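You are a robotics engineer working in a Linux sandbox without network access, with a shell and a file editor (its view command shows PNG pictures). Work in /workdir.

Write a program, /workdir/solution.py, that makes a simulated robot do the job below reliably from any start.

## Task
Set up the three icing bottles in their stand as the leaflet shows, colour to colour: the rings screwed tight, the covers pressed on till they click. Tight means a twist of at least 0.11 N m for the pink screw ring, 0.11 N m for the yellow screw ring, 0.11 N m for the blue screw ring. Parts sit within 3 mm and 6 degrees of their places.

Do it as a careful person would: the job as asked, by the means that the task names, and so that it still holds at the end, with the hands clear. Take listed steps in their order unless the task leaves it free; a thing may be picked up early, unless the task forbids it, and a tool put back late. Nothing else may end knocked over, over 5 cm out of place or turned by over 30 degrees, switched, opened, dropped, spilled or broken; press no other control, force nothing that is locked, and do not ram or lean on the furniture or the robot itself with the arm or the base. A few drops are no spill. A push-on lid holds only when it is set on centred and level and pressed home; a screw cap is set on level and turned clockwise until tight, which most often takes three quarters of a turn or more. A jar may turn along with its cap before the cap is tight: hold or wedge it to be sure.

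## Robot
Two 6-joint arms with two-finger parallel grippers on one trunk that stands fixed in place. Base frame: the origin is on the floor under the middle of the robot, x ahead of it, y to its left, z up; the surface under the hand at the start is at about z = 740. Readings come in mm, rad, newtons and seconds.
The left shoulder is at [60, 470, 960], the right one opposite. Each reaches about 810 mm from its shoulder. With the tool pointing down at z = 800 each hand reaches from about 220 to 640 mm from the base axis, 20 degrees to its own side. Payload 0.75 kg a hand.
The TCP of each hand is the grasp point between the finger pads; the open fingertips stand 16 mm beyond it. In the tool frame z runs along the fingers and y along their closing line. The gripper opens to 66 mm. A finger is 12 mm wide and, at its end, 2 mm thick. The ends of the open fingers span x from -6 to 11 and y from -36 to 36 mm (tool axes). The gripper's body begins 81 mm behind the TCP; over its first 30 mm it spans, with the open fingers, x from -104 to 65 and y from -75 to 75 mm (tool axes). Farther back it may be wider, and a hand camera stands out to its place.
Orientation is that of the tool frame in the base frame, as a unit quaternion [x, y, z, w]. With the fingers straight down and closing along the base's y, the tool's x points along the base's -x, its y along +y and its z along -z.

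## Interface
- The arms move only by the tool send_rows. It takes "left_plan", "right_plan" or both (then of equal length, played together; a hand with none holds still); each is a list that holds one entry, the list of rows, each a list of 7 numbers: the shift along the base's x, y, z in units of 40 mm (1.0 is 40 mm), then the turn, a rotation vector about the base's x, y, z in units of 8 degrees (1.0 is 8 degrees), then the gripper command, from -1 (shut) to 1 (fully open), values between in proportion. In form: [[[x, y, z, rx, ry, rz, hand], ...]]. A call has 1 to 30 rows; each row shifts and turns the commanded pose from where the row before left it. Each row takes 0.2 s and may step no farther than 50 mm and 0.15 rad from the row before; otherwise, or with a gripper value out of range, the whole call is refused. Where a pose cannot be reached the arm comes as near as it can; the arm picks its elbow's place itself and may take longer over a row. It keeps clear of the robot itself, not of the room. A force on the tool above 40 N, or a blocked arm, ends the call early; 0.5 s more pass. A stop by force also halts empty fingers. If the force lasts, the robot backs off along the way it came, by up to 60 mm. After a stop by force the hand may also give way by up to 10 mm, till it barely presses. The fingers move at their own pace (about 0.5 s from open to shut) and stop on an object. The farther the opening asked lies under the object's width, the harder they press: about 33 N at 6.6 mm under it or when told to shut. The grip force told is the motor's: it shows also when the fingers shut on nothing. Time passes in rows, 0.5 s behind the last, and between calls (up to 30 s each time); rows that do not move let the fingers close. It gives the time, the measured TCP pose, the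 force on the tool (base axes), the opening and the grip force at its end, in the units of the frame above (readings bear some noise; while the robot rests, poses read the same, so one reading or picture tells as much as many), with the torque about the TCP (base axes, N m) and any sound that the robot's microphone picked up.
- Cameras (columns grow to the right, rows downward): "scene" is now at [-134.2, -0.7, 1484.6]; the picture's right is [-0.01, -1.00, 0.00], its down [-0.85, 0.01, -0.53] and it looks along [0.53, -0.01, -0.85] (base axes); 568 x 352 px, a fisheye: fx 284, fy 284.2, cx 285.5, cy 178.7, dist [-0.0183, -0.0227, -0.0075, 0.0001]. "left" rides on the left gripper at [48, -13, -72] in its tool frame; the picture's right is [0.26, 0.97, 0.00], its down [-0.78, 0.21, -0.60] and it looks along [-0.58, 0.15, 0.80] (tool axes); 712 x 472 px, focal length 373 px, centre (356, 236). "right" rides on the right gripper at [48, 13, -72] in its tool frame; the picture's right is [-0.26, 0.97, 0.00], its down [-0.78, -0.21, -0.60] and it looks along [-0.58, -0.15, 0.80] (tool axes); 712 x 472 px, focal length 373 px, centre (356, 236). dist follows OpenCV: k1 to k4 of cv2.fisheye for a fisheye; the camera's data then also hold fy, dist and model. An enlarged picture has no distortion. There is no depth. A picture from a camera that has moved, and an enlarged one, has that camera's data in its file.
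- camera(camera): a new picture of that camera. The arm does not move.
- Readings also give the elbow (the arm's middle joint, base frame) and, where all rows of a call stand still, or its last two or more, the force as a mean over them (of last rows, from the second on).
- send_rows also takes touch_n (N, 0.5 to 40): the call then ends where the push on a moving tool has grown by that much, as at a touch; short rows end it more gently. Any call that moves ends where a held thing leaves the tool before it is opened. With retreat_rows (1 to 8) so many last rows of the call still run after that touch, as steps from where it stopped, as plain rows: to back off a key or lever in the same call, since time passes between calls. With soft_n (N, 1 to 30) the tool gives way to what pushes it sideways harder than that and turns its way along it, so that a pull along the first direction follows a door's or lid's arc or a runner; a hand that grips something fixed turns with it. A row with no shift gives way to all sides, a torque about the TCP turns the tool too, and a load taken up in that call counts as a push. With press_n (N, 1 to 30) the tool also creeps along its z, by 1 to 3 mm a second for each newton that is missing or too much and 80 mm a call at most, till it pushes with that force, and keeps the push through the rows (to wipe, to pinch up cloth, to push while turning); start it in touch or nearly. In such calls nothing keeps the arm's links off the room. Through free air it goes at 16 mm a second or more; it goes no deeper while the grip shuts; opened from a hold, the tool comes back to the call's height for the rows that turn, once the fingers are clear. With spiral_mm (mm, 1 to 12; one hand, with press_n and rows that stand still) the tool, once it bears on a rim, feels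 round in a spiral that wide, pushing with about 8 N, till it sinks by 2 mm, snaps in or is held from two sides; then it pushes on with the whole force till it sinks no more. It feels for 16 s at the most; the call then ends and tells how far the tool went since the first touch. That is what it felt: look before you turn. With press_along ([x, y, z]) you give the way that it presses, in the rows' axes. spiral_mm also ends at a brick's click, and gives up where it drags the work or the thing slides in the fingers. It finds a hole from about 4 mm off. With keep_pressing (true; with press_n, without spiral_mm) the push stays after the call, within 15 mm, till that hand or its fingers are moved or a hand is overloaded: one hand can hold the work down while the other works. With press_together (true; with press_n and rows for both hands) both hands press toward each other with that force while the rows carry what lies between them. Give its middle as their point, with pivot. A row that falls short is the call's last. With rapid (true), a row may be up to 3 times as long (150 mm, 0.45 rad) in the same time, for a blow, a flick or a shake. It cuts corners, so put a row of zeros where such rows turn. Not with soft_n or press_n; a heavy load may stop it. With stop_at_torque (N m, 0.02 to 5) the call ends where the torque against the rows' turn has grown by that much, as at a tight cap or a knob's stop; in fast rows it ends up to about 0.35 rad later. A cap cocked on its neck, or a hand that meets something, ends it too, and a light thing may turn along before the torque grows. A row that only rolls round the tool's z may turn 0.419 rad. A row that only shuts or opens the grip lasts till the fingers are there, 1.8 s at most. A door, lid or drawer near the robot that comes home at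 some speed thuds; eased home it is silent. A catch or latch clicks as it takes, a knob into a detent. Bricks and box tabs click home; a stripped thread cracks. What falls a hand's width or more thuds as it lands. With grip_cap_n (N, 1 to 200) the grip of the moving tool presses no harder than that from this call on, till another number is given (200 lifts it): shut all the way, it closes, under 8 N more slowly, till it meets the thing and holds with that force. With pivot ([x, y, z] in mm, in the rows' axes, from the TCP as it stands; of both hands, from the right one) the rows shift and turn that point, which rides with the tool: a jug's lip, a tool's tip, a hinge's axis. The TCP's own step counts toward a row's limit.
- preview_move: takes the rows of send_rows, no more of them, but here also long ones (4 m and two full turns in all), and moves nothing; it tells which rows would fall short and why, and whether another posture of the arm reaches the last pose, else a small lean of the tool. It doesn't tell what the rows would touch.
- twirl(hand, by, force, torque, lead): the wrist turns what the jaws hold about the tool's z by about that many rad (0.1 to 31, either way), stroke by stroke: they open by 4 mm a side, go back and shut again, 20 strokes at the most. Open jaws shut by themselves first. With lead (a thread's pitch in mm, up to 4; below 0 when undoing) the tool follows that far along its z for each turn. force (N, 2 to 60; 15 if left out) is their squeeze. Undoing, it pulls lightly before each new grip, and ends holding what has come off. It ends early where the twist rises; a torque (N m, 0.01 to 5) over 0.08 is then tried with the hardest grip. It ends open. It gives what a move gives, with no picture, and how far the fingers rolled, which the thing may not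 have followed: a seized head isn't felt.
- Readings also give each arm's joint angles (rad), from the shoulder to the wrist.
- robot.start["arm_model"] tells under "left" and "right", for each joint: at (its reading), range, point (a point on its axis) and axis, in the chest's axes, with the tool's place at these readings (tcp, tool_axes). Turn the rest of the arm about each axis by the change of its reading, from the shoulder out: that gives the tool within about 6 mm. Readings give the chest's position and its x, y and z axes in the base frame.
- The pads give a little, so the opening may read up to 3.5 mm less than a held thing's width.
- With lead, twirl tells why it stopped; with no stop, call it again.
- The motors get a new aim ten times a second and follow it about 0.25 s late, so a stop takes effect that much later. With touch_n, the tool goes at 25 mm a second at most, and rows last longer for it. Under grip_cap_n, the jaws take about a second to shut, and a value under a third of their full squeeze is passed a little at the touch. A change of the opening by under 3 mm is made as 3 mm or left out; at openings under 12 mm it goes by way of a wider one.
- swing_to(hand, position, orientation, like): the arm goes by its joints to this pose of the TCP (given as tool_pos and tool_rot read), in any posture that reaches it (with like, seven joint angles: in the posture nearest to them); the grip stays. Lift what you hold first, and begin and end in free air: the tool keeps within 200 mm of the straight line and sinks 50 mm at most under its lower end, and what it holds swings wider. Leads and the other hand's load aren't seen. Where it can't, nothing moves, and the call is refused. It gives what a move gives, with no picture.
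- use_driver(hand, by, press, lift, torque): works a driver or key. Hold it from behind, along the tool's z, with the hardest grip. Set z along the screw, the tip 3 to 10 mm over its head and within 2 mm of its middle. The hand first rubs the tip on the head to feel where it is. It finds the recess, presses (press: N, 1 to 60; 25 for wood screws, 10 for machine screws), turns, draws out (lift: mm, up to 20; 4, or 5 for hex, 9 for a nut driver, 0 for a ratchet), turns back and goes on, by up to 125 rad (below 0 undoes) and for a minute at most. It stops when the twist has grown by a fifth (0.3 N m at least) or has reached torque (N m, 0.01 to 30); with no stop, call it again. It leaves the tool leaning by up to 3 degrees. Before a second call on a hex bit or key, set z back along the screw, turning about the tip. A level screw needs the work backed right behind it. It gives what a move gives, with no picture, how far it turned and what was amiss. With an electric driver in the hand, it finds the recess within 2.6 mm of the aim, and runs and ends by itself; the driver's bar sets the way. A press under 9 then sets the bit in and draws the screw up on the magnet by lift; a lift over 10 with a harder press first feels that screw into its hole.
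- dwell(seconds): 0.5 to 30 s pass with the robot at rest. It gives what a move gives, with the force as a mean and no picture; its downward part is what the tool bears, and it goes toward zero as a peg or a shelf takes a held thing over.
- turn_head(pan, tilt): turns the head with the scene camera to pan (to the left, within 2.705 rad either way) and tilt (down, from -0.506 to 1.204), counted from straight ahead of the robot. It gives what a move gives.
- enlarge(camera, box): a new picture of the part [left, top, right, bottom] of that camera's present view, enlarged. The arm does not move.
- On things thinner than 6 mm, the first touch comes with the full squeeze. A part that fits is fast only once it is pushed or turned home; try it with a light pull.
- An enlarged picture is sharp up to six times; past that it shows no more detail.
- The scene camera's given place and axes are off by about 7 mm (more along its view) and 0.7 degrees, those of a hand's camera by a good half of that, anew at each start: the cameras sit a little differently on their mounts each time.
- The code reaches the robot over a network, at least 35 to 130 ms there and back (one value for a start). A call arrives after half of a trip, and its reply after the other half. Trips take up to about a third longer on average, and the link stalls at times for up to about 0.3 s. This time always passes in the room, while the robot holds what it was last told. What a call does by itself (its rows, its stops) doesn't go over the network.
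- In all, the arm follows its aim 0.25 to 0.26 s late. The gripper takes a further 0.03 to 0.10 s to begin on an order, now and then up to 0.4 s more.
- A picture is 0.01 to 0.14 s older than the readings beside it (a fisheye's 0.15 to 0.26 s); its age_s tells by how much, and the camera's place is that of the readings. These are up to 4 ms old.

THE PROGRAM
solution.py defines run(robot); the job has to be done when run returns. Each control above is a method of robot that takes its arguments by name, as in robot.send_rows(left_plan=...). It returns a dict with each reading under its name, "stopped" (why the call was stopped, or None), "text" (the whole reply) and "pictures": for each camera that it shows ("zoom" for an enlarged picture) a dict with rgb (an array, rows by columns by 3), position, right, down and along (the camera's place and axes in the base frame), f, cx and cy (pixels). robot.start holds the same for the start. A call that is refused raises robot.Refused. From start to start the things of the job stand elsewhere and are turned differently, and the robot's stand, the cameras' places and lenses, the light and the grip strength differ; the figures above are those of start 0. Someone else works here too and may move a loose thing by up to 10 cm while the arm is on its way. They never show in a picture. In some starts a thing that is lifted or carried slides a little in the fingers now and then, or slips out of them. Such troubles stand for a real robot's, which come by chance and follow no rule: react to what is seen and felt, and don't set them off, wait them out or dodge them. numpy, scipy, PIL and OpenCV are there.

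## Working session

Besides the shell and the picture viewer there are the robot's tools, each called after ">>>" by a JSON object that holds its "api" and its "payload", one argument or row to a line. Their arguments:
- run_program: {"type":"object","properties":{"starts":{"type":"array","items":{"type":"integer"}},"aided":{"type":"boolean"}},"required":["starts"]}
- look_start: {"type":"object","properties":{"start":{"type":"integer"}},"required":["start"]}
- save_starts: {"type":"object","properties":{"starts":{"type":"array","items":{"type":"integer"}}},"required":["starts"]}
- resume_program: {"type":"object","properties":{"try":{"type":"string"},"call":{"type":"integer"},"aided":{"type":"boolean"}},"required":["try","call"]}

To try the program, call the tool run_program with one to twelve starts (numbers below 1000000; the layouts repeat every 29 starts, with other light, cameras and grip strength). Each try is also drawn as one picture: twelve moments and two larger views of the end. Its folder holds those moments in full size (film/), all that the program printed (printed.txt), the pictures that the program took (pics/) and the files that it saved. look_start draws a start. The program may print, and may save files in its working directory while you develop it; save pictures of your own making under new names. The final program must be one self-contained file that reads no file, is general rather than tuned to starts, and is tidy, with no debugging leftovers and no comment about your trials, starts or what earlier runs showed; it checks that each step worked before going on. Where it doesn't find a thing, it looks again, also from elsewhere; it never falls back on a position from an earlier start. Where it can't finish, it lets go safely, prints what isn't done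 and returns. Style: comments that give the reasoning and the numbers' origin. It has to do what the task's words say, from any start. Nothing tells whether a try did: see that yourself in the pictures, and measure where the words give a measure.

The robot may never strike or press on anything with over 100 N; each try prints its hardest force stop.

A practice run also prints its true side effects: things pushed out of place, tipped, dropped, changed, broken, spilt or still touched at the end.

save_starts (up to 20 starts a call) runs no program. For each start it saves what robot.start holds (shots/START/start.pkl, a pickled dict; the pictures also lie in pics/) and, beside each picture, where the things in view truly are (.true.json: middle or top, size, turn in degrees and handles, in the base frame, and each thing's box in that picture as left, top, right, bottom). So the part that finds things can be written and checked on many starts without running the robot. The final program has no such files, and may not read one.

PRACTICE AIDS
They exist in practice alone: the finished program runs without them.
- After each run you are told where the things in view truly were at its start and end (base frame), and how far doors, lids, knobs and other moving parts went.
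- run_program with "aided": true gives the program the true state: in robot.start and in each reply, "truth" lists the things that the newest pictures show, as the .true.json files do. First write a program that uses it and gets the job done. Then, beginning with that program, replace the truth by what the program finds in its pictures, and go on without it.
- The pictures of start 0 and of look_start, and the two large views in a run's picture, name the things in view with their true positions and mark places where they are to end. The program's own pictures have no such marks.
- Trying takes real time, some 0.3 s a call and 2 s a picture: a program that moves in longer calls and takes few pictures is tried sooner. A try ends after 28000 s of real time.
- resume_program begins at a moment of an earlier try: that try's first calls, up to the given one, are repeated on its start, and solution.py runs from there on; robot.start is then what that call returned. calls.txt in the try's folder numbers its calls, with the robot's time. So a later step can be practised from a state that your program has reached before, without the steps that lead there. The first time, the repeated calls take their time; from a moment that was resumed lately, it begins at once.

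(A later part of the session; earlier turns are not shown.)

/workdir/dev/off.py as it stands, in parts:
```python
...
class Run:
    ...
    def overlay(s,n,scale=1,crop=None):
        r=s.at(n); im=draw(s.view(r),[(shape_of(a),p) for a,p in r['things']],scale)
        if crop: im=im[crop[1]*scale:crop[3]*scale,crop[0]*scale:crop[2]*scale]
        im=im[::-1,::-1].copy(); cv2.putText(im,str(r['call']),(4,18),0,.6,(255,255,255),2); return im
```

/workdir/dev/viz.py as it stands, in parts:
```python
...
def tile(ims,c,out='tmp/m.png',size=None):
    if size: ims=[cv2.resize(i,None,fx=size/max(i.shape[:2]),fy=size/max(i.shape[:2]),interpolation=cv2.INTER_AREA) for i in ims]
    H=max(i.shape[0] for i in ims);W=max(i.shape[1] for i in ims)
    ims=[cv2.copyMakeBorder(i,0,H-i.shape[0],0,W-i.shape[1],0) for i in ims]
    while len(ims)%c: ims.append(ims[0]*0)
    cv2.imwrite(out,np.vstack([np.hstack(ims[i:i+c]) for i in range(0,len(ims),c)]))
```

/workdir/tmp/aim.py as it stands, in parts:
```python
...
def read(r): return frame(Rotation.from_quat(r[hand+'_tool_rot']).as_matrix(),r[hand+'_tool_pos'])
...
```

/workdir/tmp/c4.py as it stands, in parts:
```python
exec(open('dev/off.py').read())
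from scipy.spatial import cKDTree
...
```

>>> {"api": "run_program", "payload": {
  "starts": [0,3,4,7],
  "aided": true
}}

```text
start 0: the program ran to its end; ended at 1531 s after 903 calls; force stops 0; side effects: none; picture: runs/029_start0/film.png
truly, at the start (base frame, mm): bottle stand middle [525.0, 107.0, 760.0], turned -98.0 degrees; pink icing bottle middle [605.0, 407.0, 795.0], turned -96.0 degrees; white coupler middle [497.0, 488.0, 759.0], turned -96.0 degrees; silver nozzle middle [473.0, -243.0, 771.0], turned -90.0 degrees; yellow icing bottle middle [598.0, 338.0, 795.0], turned -96.0 degrees; white coupler middle [490.0, 419.0, 759.0], turned -96.0 degrees; gold nozzle middle [473.0, -103.0, 771.0], turned -90.0 degrees; blue icing bottle middle [611.0, 477.0, 795.0], turned -96.0 degrees; white coupler middle [483.0, 349.0, 759.0], turned -96.0 degrees; black nozzle middle [473.0, -173.0, 771.0], turned -90.0 degrees; pink screw ring middle [548.0, -103.0, 767.0], turned 90.0 degrees; pink nozzle cover middle [623.0, -173.0, 772.0], turned 90.0 degrees; yellow screw ring middle [548.0, -173.0, 767.0], turned 90.0 degrees; yellow nozzle cover middle [623.0, -243.0, 772.0], turned 90.0 degrees; blue screw ring middle [548.0, -243.0, 767.0], turned 90.0 degrees; blue nozzle cover middle [623.0, -103.0, 772.0], turned 90.0 degrees
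truly, at the end (base frame, mm): bottle stand middle [333.0, -34.0, 760.0], turned -89.0 degrees; pink icing bottle middle [332.0, 46.0, 795.0], turned -90.0 degrees; silver nozzle middle [332.0, 46.0, 856.0], turned -70.0 degrees; yellow icing bottle middle [333.0, -34.0, 795.0], turned -90.0 degrees; white coupler middle [334.0, -114.0, 838.0], turned -138.0 degrees; blue icing bottle middle [335.0, -114.0, 795.0], turned -179.0 degrees; white coupler middle [333.0, -34.0, 838.0], turned -135.0 degrees; pink screw ring middle [332.0, 46.0, 838.0], turned 114.0 degrees; pink nozzle cover middle [332.0, 46.0, 862.0], turned 125.0 degrees; yellow screw ring middle [333.0, -34.0, 838.0], turned 115.0 degrees; yellow nozzle cover middle [333.0, -34.0, 862.0], turned 126.0 degrees; blue screw ring middle [335.0, -114.0, 838.0], turned 117.0 degrees; blue nozzle cover middle [335.0, -114.0, 863.0], turned 67.0 degrees; nozzle board middle [548.0, -173.0, 747.0], turned -90.0 degrees; bottle board middle [551.0, 413.0, 747.0], turned -96.0 degrees; red tea towel middle [567.0, 646.0, 763.0], its own corners [[450.0, 716.0, 775.0], [475.0, 564.0, 793.0], [669.0, 574.0, 779.0], [686.0, 711.0, 756.0]], 21% lying open
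T: 336 the gold nozzle is not where it was
T: 493 the fingers have missed the pink ring
T: 516 the pink ring is not between the fingers
T: 540 the pink ring is not between the fingers
T: 865 the blue ring is not where it was
T: 903 the blue cover is not where it was
EXC KeyError('yaw')

start 3: the program ran to its end; ended at 1598 s after 918 calls; force stops 0; side effects: none; picture: runs/029_start3/film.png
truly, at the start (base frame, mm): bottle stand middle [520.0, 110.0, 760.0], turned -66.0 degrees; pink icing bottle middle [610.0, 408.0, 795.0], turned -97.0 degrees; silver nozzle middle [473.0, -243.0, 771.0], turned -90.0 degrees; yellow icing bottle middle [601.0, 339.0, 795.0], turned -97.0 degrees; gold nozzle middle [473.0, -103.0, 771.0], turned -90.0 degrees; blue icing bottle middle [619.0, 478.0, 795.0], turned -97.0 degrees; black nozzle middle [473.0, -173.0, 771.0], turned -90.0 degrees; pink screw ring middle [548.0, -103.0, 767.0], turned 90.0 degrees; pink nozzle cover middle [623.0, -173.0, 772.0], turned 90.0 degrees; yellow screw ring middle [548.0, -173.0, 767.0], turned 90.0 degrees; yellow nozzle cover middle [623.0, -243.0, 772.0], turned 90.0 degrees; blue screw ring middle [548.0, -243.0, 767.0], turned 90.0 degrees; blue nozzle cover middle [623.0, -103.0, 772.0], turned 90.0 degrees; nozzle board middle [548.0, -173.0, 747.0], turned -90.0 degrees
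truly, at the end (base frame, mm): bottle stand middle [492.0, 101.0, 760.0], turned -66.0 degrees; pink icing bottle middle [459.0, 173.0, 795.0], turned -66.0 degrees; yellow icing bottle middle [492.0, 100.0, 795.0], turned -156.0 degrees; blue icing bottle middle [523.0, 28.0, 795.0], turned -156.0 degrees; pink screw ring middle [459.0, 173.0, 838.0], turned 145.0 degrees; pink nozzle cover middle [459.0, 173.0, 862.0], turned 154.0 degrees; yellow screw ring middle [492.0, 100.0, 838.0], turned 148.0 degrees; yellow nozzle cover middle [492.0, 100.0, 862.0], turned 158.0 degrees; blue screw ring middle [523.0, 28.0, 838.0], turned 150.0 degrees; blue nozzle cover middle [523.0, 28.0, 862.0], turned 138.0 degrees; bottle board middle [555.0, 415.0, 747.0], turned -97.0 degrees; red tea towel middle [567.0, 646.0, 763.0], its own corners [[450.0, 716.0, 775.0], [475.0, 564.0, 793.0], [669.0, 574.0, 779.0], [686.0, 711.0, 756.0]], 21% lying open; blue washing tub middle [568.0, 642.0, 772.0], turned -90.0 degrees; teal t-shirt middle [629.0, -505.0, 775.0], its own corners (two of the hem, then the upper outer ends) [[710.0, -509.0, 742.0], [634.0, -528.0, 741.0], [613.0, -406.0, 741.0], [690.0, -578.0, 743.0]], the middle of its top edge [537.0, -452.0, 742.0], 17% lying open; nozzle board middle [548.0, -191.0, 747.0], turned -84.0 degrees
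T: 755 the pink cover does not go into its place
done 918

start 4: the program ran to its end; ended at 582 s after 358 calls; force stops 0; side effects: ib nozzle0 is still touched; picture: runs/029_start4/film.png
truly, at the start (base frame, mm): bottle stand middle [537.0, 135.0, 760.0], turned -68.0 degrees; pink icing bottle middle [639.0, 416.0, 795.0], turned -88.0 degrees; silver nozzle middle [473.0, -243.0, 771.0], turned -90.0 degrees; yellow icing bottle middle [642.0, 346.0, 795.0], turned -88.0 degrees; gold nozzle middle [473.0, -103.0, 771.0], turned -90.0 degrees; blue icing bottle middle [636.0, 486.0, 795.0], turned -88.0 degrees; black nozzle middle [473.0, -173.0, 771.0], turned -90.0 degrees; pink screw ring middle [548.0, -103.0, 767.0], turned 90.0 degrees; pink nozzle cover middle [623.0, -173.0, 772.0], turned 90.0 degrees; yellow screw ring middle [548.0, -173.0, 767.0], turned 90.0 degrees; yellow nozzle cover middle [623.0, -243.0, 772.0], turned 90.0 degrees; blue screw ring middle [548.0, -243.0, 767.0], turned 90.0 degrees; blue nozzle cover middle [623.0, -103.0, 772.0], turned 90.0 degrees; nozzle board middle [548.0, -173.0, 747.0], turned -90.0 degrees; teal t-shirt middle [629.0, -505.0, 775.0], its own corners (two of the hem, then the upper outer ends) [[710.0, -510.0, 742.0], [634.0, -528.0, 741.0], [613.0, -407.0, 741.0], [690.0, -578.0, 743.0]], the middle of its top edge [537.0, -453.0, 742.0], 17% lying open
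truly, at the end (base frame, mm): bottle stand middle [326.0, -32.0, 760.0], turned -89.0 degrees; pink icing bottle middle [326.0, 47.0, 795.0], turned -89.0 degrees; white coupler middle [326.0, 47.0, 838.0], turned -131.0 degrees; silver nozzle middle [324.0, 49.0, 891.0], turned -57.0 degrees; yellow icing bottle middle [326.0, -32.0, 795.0], turned -179.0 degrees; white coupler middle [326.0, -32.0, 838.0], turned -131.0 degrees; blue icing bottle middle [327.0, -112.0, 795.0], turned -179.0 degrees; white coupler middle [327.0, -111.0, 838.0], turned -133.0 degrees; black nozzle middle [473.0, -173.0, 771.0], turned -90.0 degrees; pink screw ring middle [548.0, -103.0, 767.0], turned 90.0 degrees; yellow nozzle cover middle [623.0, -243.0, 772.0], turned 90.0 degrees; blue nozzle cover middle [623.0, -103.0, 772.0], turned 90.0 degrees; nozzle board middle [548.0, -173.0, 747.0], turned -90.0 degrees; red tea towel middle [567.0, 646.0, 763.0], its own corners [[450.0, 716.0, 775.0], [475.0, 564.0, 793.0], [669.0, 574.0, 779.0], [686.0, 711.0, 756.0]], 21% lying open; blue washing tub middle [568.0, 642.0, 772.0], turned -90.0 degrees; bottle board middle [584.0, 414.0, 747.0], turned -87.0 degrees
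T: 299 the silver nozzle is not in the hand
T: 313 the silver nozzle is not in the hand
T: 328 the silver nozzle is not in the hand
T: 343 the silver nozzle is not in the hand
EXC Trouble('the silver nozzle is not in the hand')

start 7: the program ran to its end; ended at 486 s after 290 calls; force stops 0; side effects: none; picture: runs/029_start7/film.png
truly, at the start (base frame, mm): bottle stand middle [537.0, 106.0, 760.0], turned -72.0 degrees; pink icing bottle middle [610.0, 401.0, 795.0], turned -91.0 degrees; white coupler middle [496.0, 472.0, 759.0], turned -91.0 degrees; silver nozzle middle [473.0, -243.0, 771.0], turned -90.0 degrees; yellow icing bottle middle [609.0, 331.0, 795.0], turned -91.0 degrees; white coupler middle [495.0, 402.0, 759.0], turned -91.0 degrees; gold nozzle middle [473.0, -103.0, 771.0], turned -90.0 degrees; blue icing bottle middle [611.0, 471.0, 795.0], turned -91.0 degrees; white coupler middle [494.0, 332.0, 759.0], turned -91.0 degrees; black nozzle middle [473.0, -173.0, 771.0], turned -90.0 degrees; pink screw ring middle [548.0, -103.0, 767.0], turned 90.0 degrees; pink nozzle cover middle [623.0, -173.0, 772.0], turned 90.0 degrees; yellow screw ring middle [548.0, -173.0, 767.0], turned 90.0 degrees; yellow nozzle cover middle [623.0, -243.0, 772.0], turned 90.0 degrees; blue screw ring middle [548.0, -243.0, 767.0], turned 90.0 degrees; blue nozzle cover middle [623.0, -103.0, 772.0], turned 90.0 degrees
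truly, at the end (base frame, mm): bottle stand middle [331.0, -36.0, 760.0], turned -89.0 degrees; pink icing bottle middle [331.0, 44.0, 795.0], turned -89.0 degrees; silver nozzle middle [516.0, -153.0, 771.0], turned -93.0 degrees; yellow icing bottle middle [331.0, -36.0, 795.0], turned -179.0 degrees; white coupler middle [331.0, -36.0, 838.0], turned -132.0 degrees; blue icing bottle middle [333.0, -116.0, 795.0], turned -179.0 degrees; white coupler middle [333.0, -115.0, 838.0], turned -126.0 degrees; black nozzle middle [473.0, -173.0, 771.0], turned -90.0 degrees; pink screw ring middle [548.0, -103.0, 767.0], turned 90.0 degrees; pink nozzle cover middle [623.0, -173.0, 772.0], turned 90.0 degrees; yellow screw ring middle [548.0, -173.0, 767.0], turned 90.0 degrees; yellow nozzle cover middle [623.0, -243.0, 772.0], turned 90.0 degrees; blue screw ring middle [548.0, -243.0, 767.0], turned 90.0 degrees; blue nozzle cover middle [623.0, -103.0, 772.0], turned 90.0 degrees; nozzle board middle [548.0, -173.0, 747.0], turned -90.0 degrees; teal t-shirt middle [629.0, -505.0, 775.0], its own corners (two of the hem, then the upper outer ends) [[710.0, -510.0, 742.0], [634.0, -528.0, 741.0], [613.0, -407.0, 741.0], [690.0, -578.0, 743.0]], the middle of its top edge [537.0, -453.0, 742.0], 17% lying open
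T: 290 the silver nozzle is not where it was
EXC KeyError('yaw')
```

View /workdir/runs/029_start3/film.png

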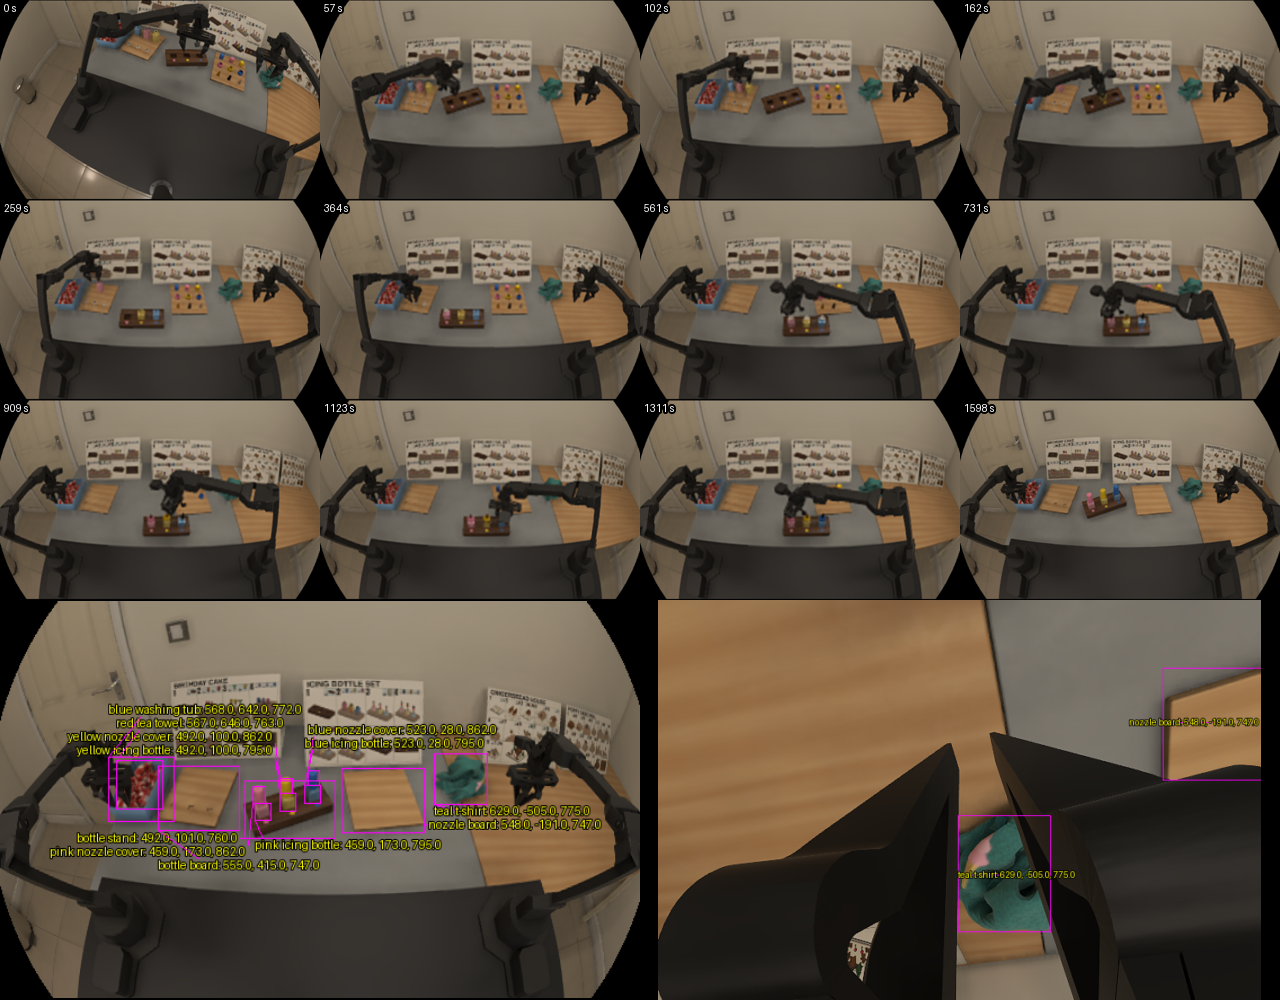

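```bash
cd /workdir && grep -n -E "STEP|TROUBLE|INSPECT|LINED|SLID|missing" runs/029_start3/log.txt | cut -c1-220
```

```text
99:[50 97s] STEP yellow bottle in its pocket
149:[88 156s] LINED yellow bottle (np.float64(14.99999070242609), 0) miss [-0.65  0.98 28.31] at [513.72 104.41 782.15] seat [514.37 103.44 753.84] tilt 12 lean 0.2
163:[93 168s] INSPECT yellow bottle sup 0.97 len 303 off [-0.11  0.08  0.97] lean 0.2
165:[93 168s] STEP stand slid to the left arm
216:[115 201s] SLID [377.3  101.17 739.97] -89.52429563214103 goal [370. 100. 740.]
221:[115 201s] STEP blue bottle in its pocket
250:[140 243s] LINED blue bottle (np.float64(15.026268840839862), 0) miss [-0.39  0.48 29.15] at [377.58  20.87 782.99] seat [377.96  20.39 753.85] tilt 4 lean 0.6
264:[145 251s] INSPECT blue bottle sup 0.93 len 306 off [-0.37 -0.09  0.49] lean 0.2
266:[145 251s] STEP pink bottle in its pocket
292:[171 293s] LINED pink bottle (np.float64(14.939267647993802), 0) miss [ 0.02 -0.21 28.48] at [377.42 180.53 782.3 ] seat [377.4  180.73 753.82] tilt 3 lean 0.7
302:[176 301s] INSPECT pink bottle sup 0.89 len 310 off [-0.34 -0.23  0.91] lean 0.2
304:[176 301s] STEP coupler on the pink bottle
333:[201 341s] LINED coupler (np.float64(14.999993231006556), 0) miss [-0.08 -0.01 12.54] at [376.92 180.94 839.09] seat [377.01 180.94 826.56] tilt 0 lean 0.3
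345:[206 350s] INSPECT coupler sup 0.85 len 171 off [-0.04 -0.32 -0.12] lean 0.3
348:[206 350s] STEP coupler on the yellow bottle
392:[244 408s] LINED coupler (np.float64(14.999911156554163), 0) miss [-0.44  0.5  13.5 ] at [376.58 101.32 839.86] seat [377.02 100.82 826.36] tilt 2 lean 0.0
408:[249 418s] INSPECT coupler sup 0.79 len 171 off [-0.17  0.05  0.17] lean 0.2
411:[249 418s] STEP coupler on the blue bottle
465:[290 479s] LINED coupler (np.float64(14.999974587494194), 0) miss [ 0.61 -0.72 13.09] at [378.51  19.96 839.88] seat [377.9   20.68 826.79] tilt 3 lean 0.0
484:[295 489s] INSPECT coupler sup 0.83 len 172 off [-0.07  0.57 -0.86] lean 0.2
487:[295 489s] STEP stand slid to the right arm
543:[316 524s] SLID [329.34 -35.45 739.86] -89.1236591701421 goal [315. -45. 740.]
548:[316 524s] STEP silver nozzle on the pink bottle
610:[347 578s] LINED silver nozzle (np.float64(14.611454946142999), 0) miss [ 0.05 -0.28 13.12] at [328.49  44.53 853.49] seat [328.44  44.82 840.37] tilt 11 lean 0.2
621:[352 588s] INSPECT silver nozzle sup 0.87 len 156 off [ 0.2   0.72 -0.56] lean 2.4
623:[352 588s] STEP gold nozzle on the yellow bottle
675:[375 625s] LINED gold nozzle (np.float64(14.670918229387098), 0) miss [-0.21  0.05 14.49] at [328.28 -34.16 854.29] seat [328.49 -34.21 839.8 ] tilt 2 lean 0.5
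694:[380 636s] INSPECT gold nozzle sup 0.86 len 131 off [-0.92 -0.11  0.32] lean 1.0
696:[380 636s] STEP black nozzle on the blue bottle
746:[406 677s] LINED black nozzle (np.float64(14.851329316745819), 0) miss [ 0.61 -0.19 13.77] at [ 330.11 -114.08  853.35] seat [ 329.51 -113.89  839.58] tilt 1 lean 0.5
759:[411 688s] INSPECT black nozzle sup 0.89 len 137 off [ 0.13 -1.13 -0.59] lean 1.1
761:[411 688s] STEP pink ring screwed tight
813:[442 735s] LINED pink ring (np.float64(45.24766602150157), 0) miss [-0.65 -0.04 12.07] at [327.34  46.15 847.58] seat [327.99  46.19 835.51] tilt 11 lean 0.0
824:[447 745s] INSPECT pink ring sup 0.90 len 224 off [-0.82 -0.28 -0.01] lean 0.4
874:[493 851s] INSPECT pink ring sup 0.83 len 208 off [-0.2  -0.11  0.46] lean 0.4
876:[493 851s] STEP yellow ring screwed tight
926:[520 894s] LINED yellow ring (np.float64(45.41654329729306), 0) miss [0.27 0.14 9.79] at [328.26 -33.29 844.66] seat [327.99 -33.43 834.87] tilt 1 lean 0.1
940:[525 904s] INSPECT yellow ring sup 0.93 len 222 off [ 0.08 -0.46 -0.32] lean 0.5
999:[573 1012s] INSPECT yellow ring sup 0.94 len 195 off [-0.33 -0.53  0.87] lean 0.7
1001:[573 1012s] STEP blue ring screwed tight
1056:[613 1074s] LINED blue ring (np.float64(45.42318567143991), 0) miss [-0.41 -0.5  10.24] at [ 328.48 -114.97  845.05] seat [ 328.89 -114.47  834.8 ] tilt 1 lean 0.5
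1069:[618 1083s] INSPECT blue ring sup 0.95 len 203 off [-0.42 -0.11 -0.11] lean 0.3
1122:[666 1196s] INSPECT blue ring sup 0.95 len 186 off [-0.89 -0.5   0.35] lean 0.3
1124:[666 1196s] STEP pink cover clicked on
1166:[698 1246s] LINED pink cover (np.float64(37.8981706782547), 0) miss [0.43 0.37 9.44] at [327.23  45.64 854.96] seat [326.79  45.27 845.52] tilt 19 lean 0.4
1191:[722 1279s] LINED pink cover (0, 0) miss [-0.11  0.65  8.84] at [326.99  45.82 854.36] seat [327.1   45.17 845.52] tilt 19 lean 0.5
1202:[730 1292s] LINED pink cover (0, 1.3) miss [0.56 0.92 8.86] at [327.74  46.17 854.36] seat [327.18  45.26 845.5 ] tilt 20 lean 0.4
1213:[738 1304s] LINED pink cover (0, -1.3) miss [-1.23 -0.92  9.51] at [325.98  44.43 854.98] seat [327.21  45.35 845.47] tilt 19 lean 1.1
1224:[746 1316s] LINED pink cover (0, 2.6) miss [0.83 2.01 8.59] at [328.29  47.58 854.06] seat [327.47  45.57 845.47] tilt 21 lean 0.7
1235:[754 1328s] LINED pink cover (0, -2.6) miss [-1.72 -2.18  9.76] at [325.65  43.27 855.18] seat [327.37  45.45 845.41] tilt 20 lean 0.5
1239:[755 1331s] TROUBLE Trouble('the pink cover does not go into its place') stopped in row 9 (right hand): the force on the tool changed by as much as was asked; the commanded pose now lies on the row's line, as far al
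1258:[769 1342s] missing []
1271:[780 1363s] LINED pink cover (np.float64(37.683859549465296), 0) miss [0.23 0.24 8.85] at [328.04  45.45 854.11] seat [327.81  45.21 845.27] tilt 22 lean 0.0
1282:[785 1372s] INSPECT pink cover sup 0.88 len 205 off [0.41 0.41 0.35] lean 0.5
1307:[805 1399s] STEP yellow cover clicked on
1336:[828 1438s] LINED yellow cover (np.float64(38.503331308067345), 0) miss [ 0.05 -0.22  8.53] at [327.88 -34.53 853.34] seat [327.83 -34.31 844.81] tilt 12 lean 0.5
1351:[833 1447s] INSPECT yellow cover sup 0.86 len 209 off [-0.15 -0.07  0.89] lean 0.2
1368:[851 1472s] STEP blue cover clicked on
1398:[873 1509s] LINED blue cover (np.float64(36.65768398798059), 0) miss [-0.03  0.59  9.19] at [ 327.98 -113.62  854.82] seat [ 328.   -114.21  845.63] tilt 23 lean 0.5
1412:[878 1519s] INSPECT blue cover sup 0.91 len 207 off [-0.22 -0.2   0.03] lean 0.4
1427:[895 1543s] STEP stand slid back to its place
1477:[917 1592s] SLID [485.41  94.19 739.9 ] -66.94339948424937 goal [499.47 103.53 739.84]
```

```bash
cd /workdir && ls runs/029_start3/ && cat runs/029_start3/printed.txt | cut -c1-300 | head; awk '/STEP silver/,/STEP gold/' runs/029_start4/log.txt | cut -c1-200 | head -120
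```

```text
calls.pkl
calls.txt
ck115.pkl
ck145.pkl
ck176.pkl
ck206.pkl
ck249.pkl
ck295.pkl
ck316.pkl
ck352.pkl
ck380.pkl
ck411.pkl
ck493.pkl
ck50.pkl
ck573.pkl
ck666.pkl
ck805.pkl
ck851.pkl
ck895.pkl
ck93.pkl
data.pkl
film
film.png
log.txt
pics
printed.txt
solution.py
views.pkl
T: 755 the pink cover does not go into its place
done 918
[284 480s] STEP silver nozzle on the pink bottle
[284 480s] CHECKPOINT 284 silver nozzle on the pink bottle
[285 487s]  move l 26 at [318.1 499.5 986.5] err [-1.9 -0.5  6.5] dq [ -1 -30   4   2   0  -2] sag [-1 -4  0  2 -4 -1]  op 48.2 
[286 492s]  move r 16 at [ 452.4 -258.2  824.4] err [ -1.3  -0.2 -10.9] dq [  0  32 -15   2  14   0] sag [ -4 -38   4  -2 -11   0]  op 39.0 
[287 492s]    sight pink cover  sup 0.92 len 201 chi 1.4 miss [1.86 0.7  0.64] [ 0.1  -0.12 -0.18] -> [ 628.35 -174.89  754.1 ]
[287 492s]    sight yellow cover  sup 0.96 len 203 chi 0.5 miss [ 2.17  0.34 -0.86] [-0.12  0.23  1.92] -> [ 628.38 -245.23  753.98]
[287 492s]    sight blue cover  sup 0.94 len 133 chi 0.1 miss [ 0.87  0.65 -0.4 ] [-0.06  0.14 -0.51] -> [ 628.54 -104.72  754.01]
[287 492s]    sight yellow ring  sup 0.88 len 195 chi 0.5 miss [ 0.83  0.44 -0.29] [-0.1   0.28 -0.22] -> [ 553.29 -174.8   754.01]
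[287 492s]    sight blue ring  sup 0.93 len 225 chi 0.6 miss [ 0.57  0.13 -0.06] [-0.04  0.12 -0.03] -> [ 553.07 -245.09  754.12]
[287 492s]    sight silver nozzle  sup 0.74 len 154 chi 0.3 miss [ 0.71  0.51 -0.36] [ 0.05 -0.11 -9.14] -> [ 478.28 -244.71  753.95]
[287 492s] look right [ 451.19 -258.81  823.84] off [ 0.94  0.22 -0.49 -3.   -0.7   1.27] play [0.1  0.38 0.74 0.39 1.27 0.03] mount [ 0.62 -2.39  3.23] [ 0.12 -0.01  0.02]
[288 497s]  move r 12 at [ 480.  -247.1  791.9] err [ 1.3 -2.6  0.1] dq [-5  0 -1 -5  3  6] sag [ -4 -38   5  -2 -15   0]  op 39.0 
[294 504s]  home [ 1.3 -2.6 18.1] -> [-1.2 -0.8 -1.1] 6 calls
[295 504s]    sight pink cover  sup 0.92 len 187 chi 1.0 miss [ 0.69 -0.19  0.49] [ 0.15 -0.13  1.98] -> [ 628.46 -174.95  754.09]
[295 504s]    sight yellow cover  sup 0.91 len 75 chi 0.1 miss [ 0.   -0.18  0.02] [-0.06  0.09 -0.26] -> [ 628.52 -245.25  753.97]
[295 504s]    sight blue cover  sup 0.93 len 94 chi 0.0 miss [0.08 0.14 0.02] [0.16 0.1  0.88] -> [ 628.63 -104.69  754.02]
[295 504s]    sight yellow ring  sup 0.95 len 179 chi 0.1 miss [ 0.12  0.05 -0.  ] [-0.13  0.36 -1.14] -> [ 553.4  -174.78  754.01]
[295 504s]    sight blue ring  sup 0.96 len 169 chi 0.2 miss [-0.42 -0.16  0.29] [-0.19  0.04  0.23] -> [ 553.23 -245.01  754.13]
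[295 504s]    sight silver nozzle  sup 0.79 len 151 chi 4.4 miss [ 0.27  0.19 -0.84] [ 0.07 -0.19 27.78] -> [ 478.03 -244.74  753.92]
[295 504s] look right [ 477.15 -245.16  772.44] off [ 0.95  0.23 -0.52 -3.02 -0.66  1.28] play [ 0.36  0.39  0.53  0.39  1.25 -0.43] mount [ 0.64 -2.39  3.23] [ 0.11 -0.01  0.02]
[296 506s]  grip 0 -> 17.8 26.7 F [-1.8, -2.3, 5.2] at [ 478.1  -244.37  773.29]  
[297 508s]  move r 5 at [ 480.1 -243.7  786.4] err [2.  0.7 1.1] dq [-2  0 -4  7 -3 -9] sag [ -2 -37   6   0 -14  -2]  op 17.8 
[298 510s]  move r 4 at [ 481.  -244.1  813.2] err [ 0.9 -0.3  1.8] dq [-1 -4  2 -3 -3  0] sag [ -2 -33   4   0 -11  -2]  op 17.8 
[299 510s]    sight silver nozzle HELD NONE
[299 510s]    sight pink cover  sup 0.92 len 201 chi 0.7 miss [-0.56  0.06 -0.41] [-0.05  0.01  0.65] -> [ 628.44 -174.97  754.08]
[299 510s]    sight black nozzle  sup 0.96 len 88 chi 1.1 miss [ 0.8   0.89 -0.76] [ 0.05  0.03 -1.21] -> [ 477.95 -174.69  753.91]
[299 510s]    sight silver nozzle HELD NONE
[299 510s]    sight silver nozzle HELD NONE
[299 510s]    sight silver nozzle HELD NONE
[299 510s] look right [ 481.17 -244.12  813.42] off [ 0.95  0.22 -0.49 -3.02 -0.7   1.27] play [ 0.08 -0.03  0.19 -0.15  0.52 -0.13] mount [ 0.63 -2.38  3.22] [ 0.12 -0.01  0.02]
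[299 510s] TROUBLE Trouble('the silver nozzle is not in the hand') None 
[299 510s]    TRUTH bottle stand [326.0, -32.0, 760.0] yaw -89.0 tilt 0 [740.0, 780.0] 
[299 510s]    TRUTH pink icing bottle [326.0, 47.0, 795.0] yaw -89.0 tilt 0 [754.0, 836.0] 
[299 510s]    TRUTH silver nozzle [477.0, -242.0, 811.0] yaw -91.0 tilt 1 [794.0, 828.0] 
[299 510s]    TRUTH yellow icing bottle [326.0, -32.0, 795.0] yaw -179.0 tilt 0 [754.0, 836.0] 
[299 510s]    TRUTH white coupler [326.0, -32.0, 838.0] yaw -131.0 tilt 0 [826.0, 850.0] 
[299 510s]    TRUTH gold nozzle [473.0, -103.0, 771.0] yaw -90.0 tilt 0 [754.0, 788.0] 
[299 510s]    TRUTH blue icing bottle [327.0, -112.0, 795.0] yaw -179.0 tilt 0 [754.0, 836.0] 
[299 510s]    TRUTH white coupler [327.0, -111.0, 838.0] yaw -133.0 tilt 0 [826.0, 850.0] 
[299 510s]    TRUTH black nozzle [473.0, -173.0, 771.0] yaw -90.0 tilt 0 [754.0, 788.0] 
[299 510s]    TRUTH pink screw ring [548.0, -103.0, 767.0] yaw 90.0 tilt 0 [754.0, 779.0] 
[299 510s]    TRUTH pink nozzle cover [623.0, -173.0, 772.0] yaw 90.0 tilt 0 [754.0, 790.0] 
[299 510s]    TRUTH yellow screw ring [548.0, -173.0, 767.0] yaw 90.0 tilt 0 [754.0, 779.0] 
[299 510s]    TRUTH yellow nozzle cover [623.0, -243.0, 772.0] yaw 90.0 tilt 0 [754.0, 790.0] 
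[299 510s]    TRUTH blue screw ring [548.0, -243.0, 767.0] yaw 90.0 tilt 0 [754.0, 779.0] 
[299 510s]    TRUTH blue nozzle cover [623.0, -103.0, 772.0] yaw 90.0 tilt 0 [754.0, 790.0] 
[299 510s]    TRUTH nozzle board [548.0, -173.0, 747.0] yaw -90.0 tilt 0 [740.0, 754.0] 
[301 517s]  move r 21 at [ 317.9 -500.8  981.4] err [-2.1 -0.8  1.4] dq [ -4 -20  13  -1 -11  -4] sag [  2 -13  -9   0  -1   2]  op 17.8 
[311 517s] missing []
[312 526s]  move r 23 at [328.6  47.8 890.2] err [ -1.2   1.3 -12. ] dq [  4  29 -15  -5   6   2] sag [ -3 -41   6   0  -7   0]  op 17.8 
[313 526s]    sight silver nozzle HELD NONE
[313 526s]    sight pink bottle  NONE
[313 526s]    sight coupler  NONE
[313 526s]    sight stand  sup 0.91 len 241 chi 6.6 miss [ 0.27 -1.08 -1.47] [-0.39 -0.36  0.01] -> [330.79 -33.43 739.9 ]
[313 526s]    sight silver nozzle HELD NONE
[313 526s]    sight pink bottle  NONE
[313 526s]    sight coupler  NONE
[313 526s]    sight silver nozzle HELD NONE
[313 526s]    sight silver nozzle HELD NONE
[313 526s] look right [328.59  48.12 891.41] off [ 0.95  0.17 -0.46 -3.01 -0.71  1.28] play [ 0.06 -0.89 -0.85  1.08 -0.61  0.31] mount [ 0.59 -2.4   3.2 ] [0.11 0.02 0.02]
[313 526s] TROUBLE Trouble('the silver nozzle is not in the hand') None 
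[313 526s]    TRUTH bottle stand [326.0, -32.0, 760.0] yaw -89.0 tilt 0 [740.0, 780.0] 
[313 526s]    TRUTH pink icing bottle [326.0, 47.0, 795.0] yaw -89.0 tilt 0 [754.0, 836.0] 
[313 526s]    TRUTH white coupler [326.0, 47.0, 838.0] yaw -131.0 tilt 0 [826.0, 850.0] 
[313 526s]    TRUTH silver nozzle [325.0, 50.0, 889.0] yaw -57.0 tilt 1 [872.0, 906.0] 
[313 526s]    TRUTH yellow icing bottle [326.0, -32.0, 795.0] yaw -179.0 tilt 0 [754.0, 836.0] 
[313 526s]    TRUTH white coupler [326.0, -32.0, 838.0] yaw -131.0 tilt 0 [826.0, 850.0] 
[313 526s]    TRUTH blue icing bottle [327.0, -112.0, 795.0] yaw -179.0 tilt 0 [754.0, 836.0] 
[313 526s]    TRUTH white coupler [327.0, -111.0, 838.0] yaw -133.0 tilt 0 [826.0, 850.0] 
[313 526s]    TRUTH black nozzle [473.0, -173.0, 771.0] yaw -90.0 tilt 0 [754.0, 788.0] 
[313 526s]    TRUTH pink screw ring [548.0, -103.0, 767.0] yaw 90.0 tilt 0 [754.0, 779.0] 
[313 526s]    TRUTH pink nozzle cover [623.0, -173.0, 772.0] yaw 90.0 tilt 0 [754.0, 790.0] 
[313 526s]    TRUTH yellow screw ring [548.0, -173.0, 767.0] yaw 90.0 tilt 0 [754.0, 779.0] 
[313 526s]    TRUTH yellow nozzle cover [623.0, -243.0, 772.0] yaw 90.0 tilt 0 [754.0, 790.0] 
[313 526s]    TRUTH blue screw ring [548.0, -243.0, 767.0] yaw 90.0 tilt 0 [754.0, 779.0] 
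[313 526s]    TRUTH blue nozzle cover [623.0, -103.0, 772.0] yaw 90.0 tilt 0 [754.0, 790.0] 
[313 526s]    TRUTH nozzle board [548.0, -173.0, 747.0] yaw -90.0 tilt 0 [740.0, 754.0] 
[316 536s]  move r 27 at [ 316.8 -500.   982.9] err [-3.2 -0.   2.9] dq [ -3 -23  11   2  -2  -6] sag [  0 -17  -5   0  -4   5]  op 17.8 
[326 536s] missing []
[327 545s]  move r 23 at [329.7  45.3 892.8] err [ 0.  -1.1 -9.4] dq [ 0 17 -1 -2  1  5] sag [  1 -34  -3   0  -5   0]  op 17.8 
[328 545s]    sight silver nozzle HELD NONE
[328 545s]    sight pink bottle  NONE
[328 545s]    sight coupler  NONE
[328 545s]    sight stand  sup 0.91 len 235 chi 2.9 miss [ 0.58 -0.96 -1.01] [-0.14 -0.25  0.11] -> [330.8  -33.53 739.94]
[328 545s]    sight silver nozzle HELD NONE
[328 545s]    sight pink bottle  NONE
[328 545s]    sight coupler  NONE
[328 545s]    sight silver nozzle HELD NONE
[328 545s]    sight silver nozzle HELD NONE
[328 545s] look right [329.59  45.7  893.44] off [ 0.95  0.16 -0.47 -3.   -0.71  1.29] play [ 0.1  -0.53 -0.55  1.04 -0.5   0.36] mount [ 0.56 -2.41  3.19] [0.1  0.03 0.02]
[328 545s] TROUBLE Trouble('the silver nozzle is not in the hand') None 
[328 545s]    TRUTH bottle stand [326.0, -32.0, 760.0] yaw -89.0 tilt 0 [740.0, 780.0] 
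[328 545s]    TRUTH pink icing bottle [326.0, 47.0, 795.0] yaw -89.0 tilt 0 [754.0, 836.0] 
[328 545s]    TRUTH white coupler [326.0, 47.0, 838.0] yaw -131.0 tilt 0 [826.0, 850.0] 
[328 545s]    TRUTH silver nozzle [326.0, 47.0, 891.0] yaw -57.0 tilt 1 [874.0, 908.0] 
[328 545s]    TRUTH yellow icing bottle [326.0, -32.0, 795.0] yaw -179.0 tilt 0 [754.0, 836.0] 
[328 545s]    TRUTH white coupler [326.0, -32.0, 838.0] yaw -131.0 tilt 0 [826.0, 850.0] 
[328 545s]    TRUTH blue icing bottle [327.0, -112.0, 795.0] yaw -179.0 tilt 0 [754.0, 836.0] 
[328 545s]    TRUTH white coupler [327.0, -111.0, 838.0] yaw -133.0 tilt 0 [826.0, 850.0] 
[328 545s]    TRUTH black nozzle [473.0, -173.0, 771.0] yaw -90.0 tilt 0 [754.0, 788.0] 
[328 545s]    TRUTH pink screw ring [548.0, -103.0, 767.0] yaw 90.0 tilt 0 [754.0, 779.0] 
[328 545s]    TRUTH pink nozzle cover [623.0, -173.0, 772.0] yaw 90.0 tilt 0 [754.0, 790.0] 
[328 545s]    TRUTH yellow screw ring [548.0, -173.0, 767.0] yaw 90.0 tilt 0 [754.0, 779.0] 
[328 545s]    TRUTH yellow nozzle cover [623.0, -243.0, 772.0] yaw 90.0 tilt 0 [754.0, 790.0] 
[328 545s]    TRUTH blue screw ring [548.0, -243.0, 767.0] yaw 90.0 tilt 0 [754.0, 779.0] 
[328 545s]    TRUTH blue nozzle cover [623.0, -103.0, 772.0] yaw 90.0 tilt 0 [754.0, 790.0] 
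[328 545s]    TRUTH nozzle board [548.0, -173.0, 747.0] yaw -90.0 tilt 0 [740.0, 754.0] 
[331 554s]  move r 27 at [ 317.4 -498.5  983.9] err [-2.6  1.5  3.9] dq [  2 -27  11   4  -5  -5] sag [ -1  -6 -14   0   0   5]  op 17.8 
[341 554s] missing []
[342 563s]  move r 23 at [328.7  45.7 887.8] err [ -0.9  -0.6 -14.4] dq [ 1 28 -6 -2  3  6] sag [ -3 -34  -8   1  -3  -1]  op 17.8 
[343 563s]    sight silver nozzle HELD NONE
[343 563s]    sight pink bottle  NONE
[343 563s]    sight coupler  NONE
[343 563s]    sight stand  sup 0.89 len 259 chi 3.6 miss [ 0.5  -1.13 -0.96] [-0.27 -0.25  0.06] -> [330.78 -33.55 739.92]
[343 563s]    sight silver nozzle HELD NONE
[343 563s]    sight pink bottle  NONE
[343 563s]    sight coupler  NONE
[343 563s]    sight silver nozzle HELD NONE
[343 563s]    sight silver nozzle HELD NONE
[343 563s] look right [328.63  46.17 888.6 ] off [ 0.95  0.14 -0.47 -2.98 -0.72  1.29] play [ 0.1  -0.62 -0.64  1.15 -0.63  0.35] mount [ 0.54 -2.42  3.18] [0.09 0.05 0.01]
```

```bash
cd /workdir && cat dev/viz.py | head -40; cat > tmp/o2.py <<'E'
exec(open('dev/off.py').read())
# usage: o2.py run:call ... 
ims=[]; R={}
for a in sys.argv[1:]:
    r,n=a.split(':'); R.setdefault(r,Run(r)); im=R[r].overlay(int(n),1); cv2.putText(im,r,(80,18),0,.6,(255,255,255),2); ims.append(im)
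tile(ims,2)
E
python3 tmp/o2.py 029_start4:299 029_start4:313 029_start0:336 029_start7:290; grep -v TRUTH runs/029_start7/log.txt | tail -22 | cut -c1-200
```

```text
import pickle
np.set_printoptions(precision=2,suppress=True,linewidth=170)
def draw(v,items,scale=1,im=None,others=(),gamma=.8):
    if im is None:
        im=cv2.resize((255*(v.rgb[...,::-1]/255.)**gamma).astype(np.uint8),None,fx=scale,fy=scale,interpolation=cv2.INTER_CUBIC)
        m=cv2.resize(v.free,im.shape[1::-1],interpolation=0)==0; im[m]=im[m]//2+np.array([50,0,0],np.uint8)
    for k,(sh,pose) in enumerate(items):
        pts,px,n,l=v.lines(sh,pose,[o for j,o in enumerate(items) if j!=k and hasattr(o[0],'holds')]+list(others))
        if not len(px): continue
        miss,clear=v.nearest_edges(px,n,1.2)
        for p,m,c in zip(px,miss,clear):
            cv2.circle(im,tuple(np.rint(((p+.5)*scale-.5)*16).astype(int)),14,(0,255,0) if abs(m)<1.5 and c>.4 else (0,0,255),-1,cv2.LINE_AA,4)
    return im
def tile(ims,c,out='tmp/m.png',size=None):
    if size: ims=[cv2.resize(i,None,fx=size/max(i.shape[:2]),fy=size/max(i.shape[:2]),interpolation=cv2.INTER_AREA) for i in ims]
    H=max(i.shape[0] for i in ims);W=max(i.shape[1] for i in ims)
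    ims=[cv2.copyMakeBorder(i,0,H-i.shape[0],0,W-i.shape[1],0) for i in ims]
    while len(ims)%c: ims.append(ims[0]*0)
    cv2.imwrite(out,np.vstack([np.hstack(ims[i:i+c]) for i in range(0,len(ims),c)]))
  File "solution.py", line 1684, in run
    try: main(REC)
         ~~~~^^^^^
  File "solution.py", line 1748, in main
    job=Job(robot); job.work(); print('done',len(REC.calls))
                    ~~~~~~~~^^
  File "solution.py", line 1616, in work
    self.next_step()
    ~~~~~~~~~~~~~~^^
  File "solution.py", line 1720, in next_step
    log('STEP',self.steps[0][0]); ckpt(self,self.steps[0][0]); _next(self)
                                                               ~~~~~^^^^^^
  File "solution.py", line 1628, in next_step
    self.recover(hand)
    ~~~~~~~~~~~~^^^^^^
  File "solution.py", line 1716, in recover
    log('TROUBLE',repr(sys.exc_info()[1]),hand.arm.reply['stopped'],hand.arm.sounds); print('T:',len(REC.calls),sys.exc_info()[1]); truth(''); _recover(self,hand); log('missing',[t.name for t in self.
                                                                                                                                    ~~~~~^^^^
  File "solution.py", line 1706, in truth
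                                                                                      ~^^^^^^^
KeyError: 'yaw'
```

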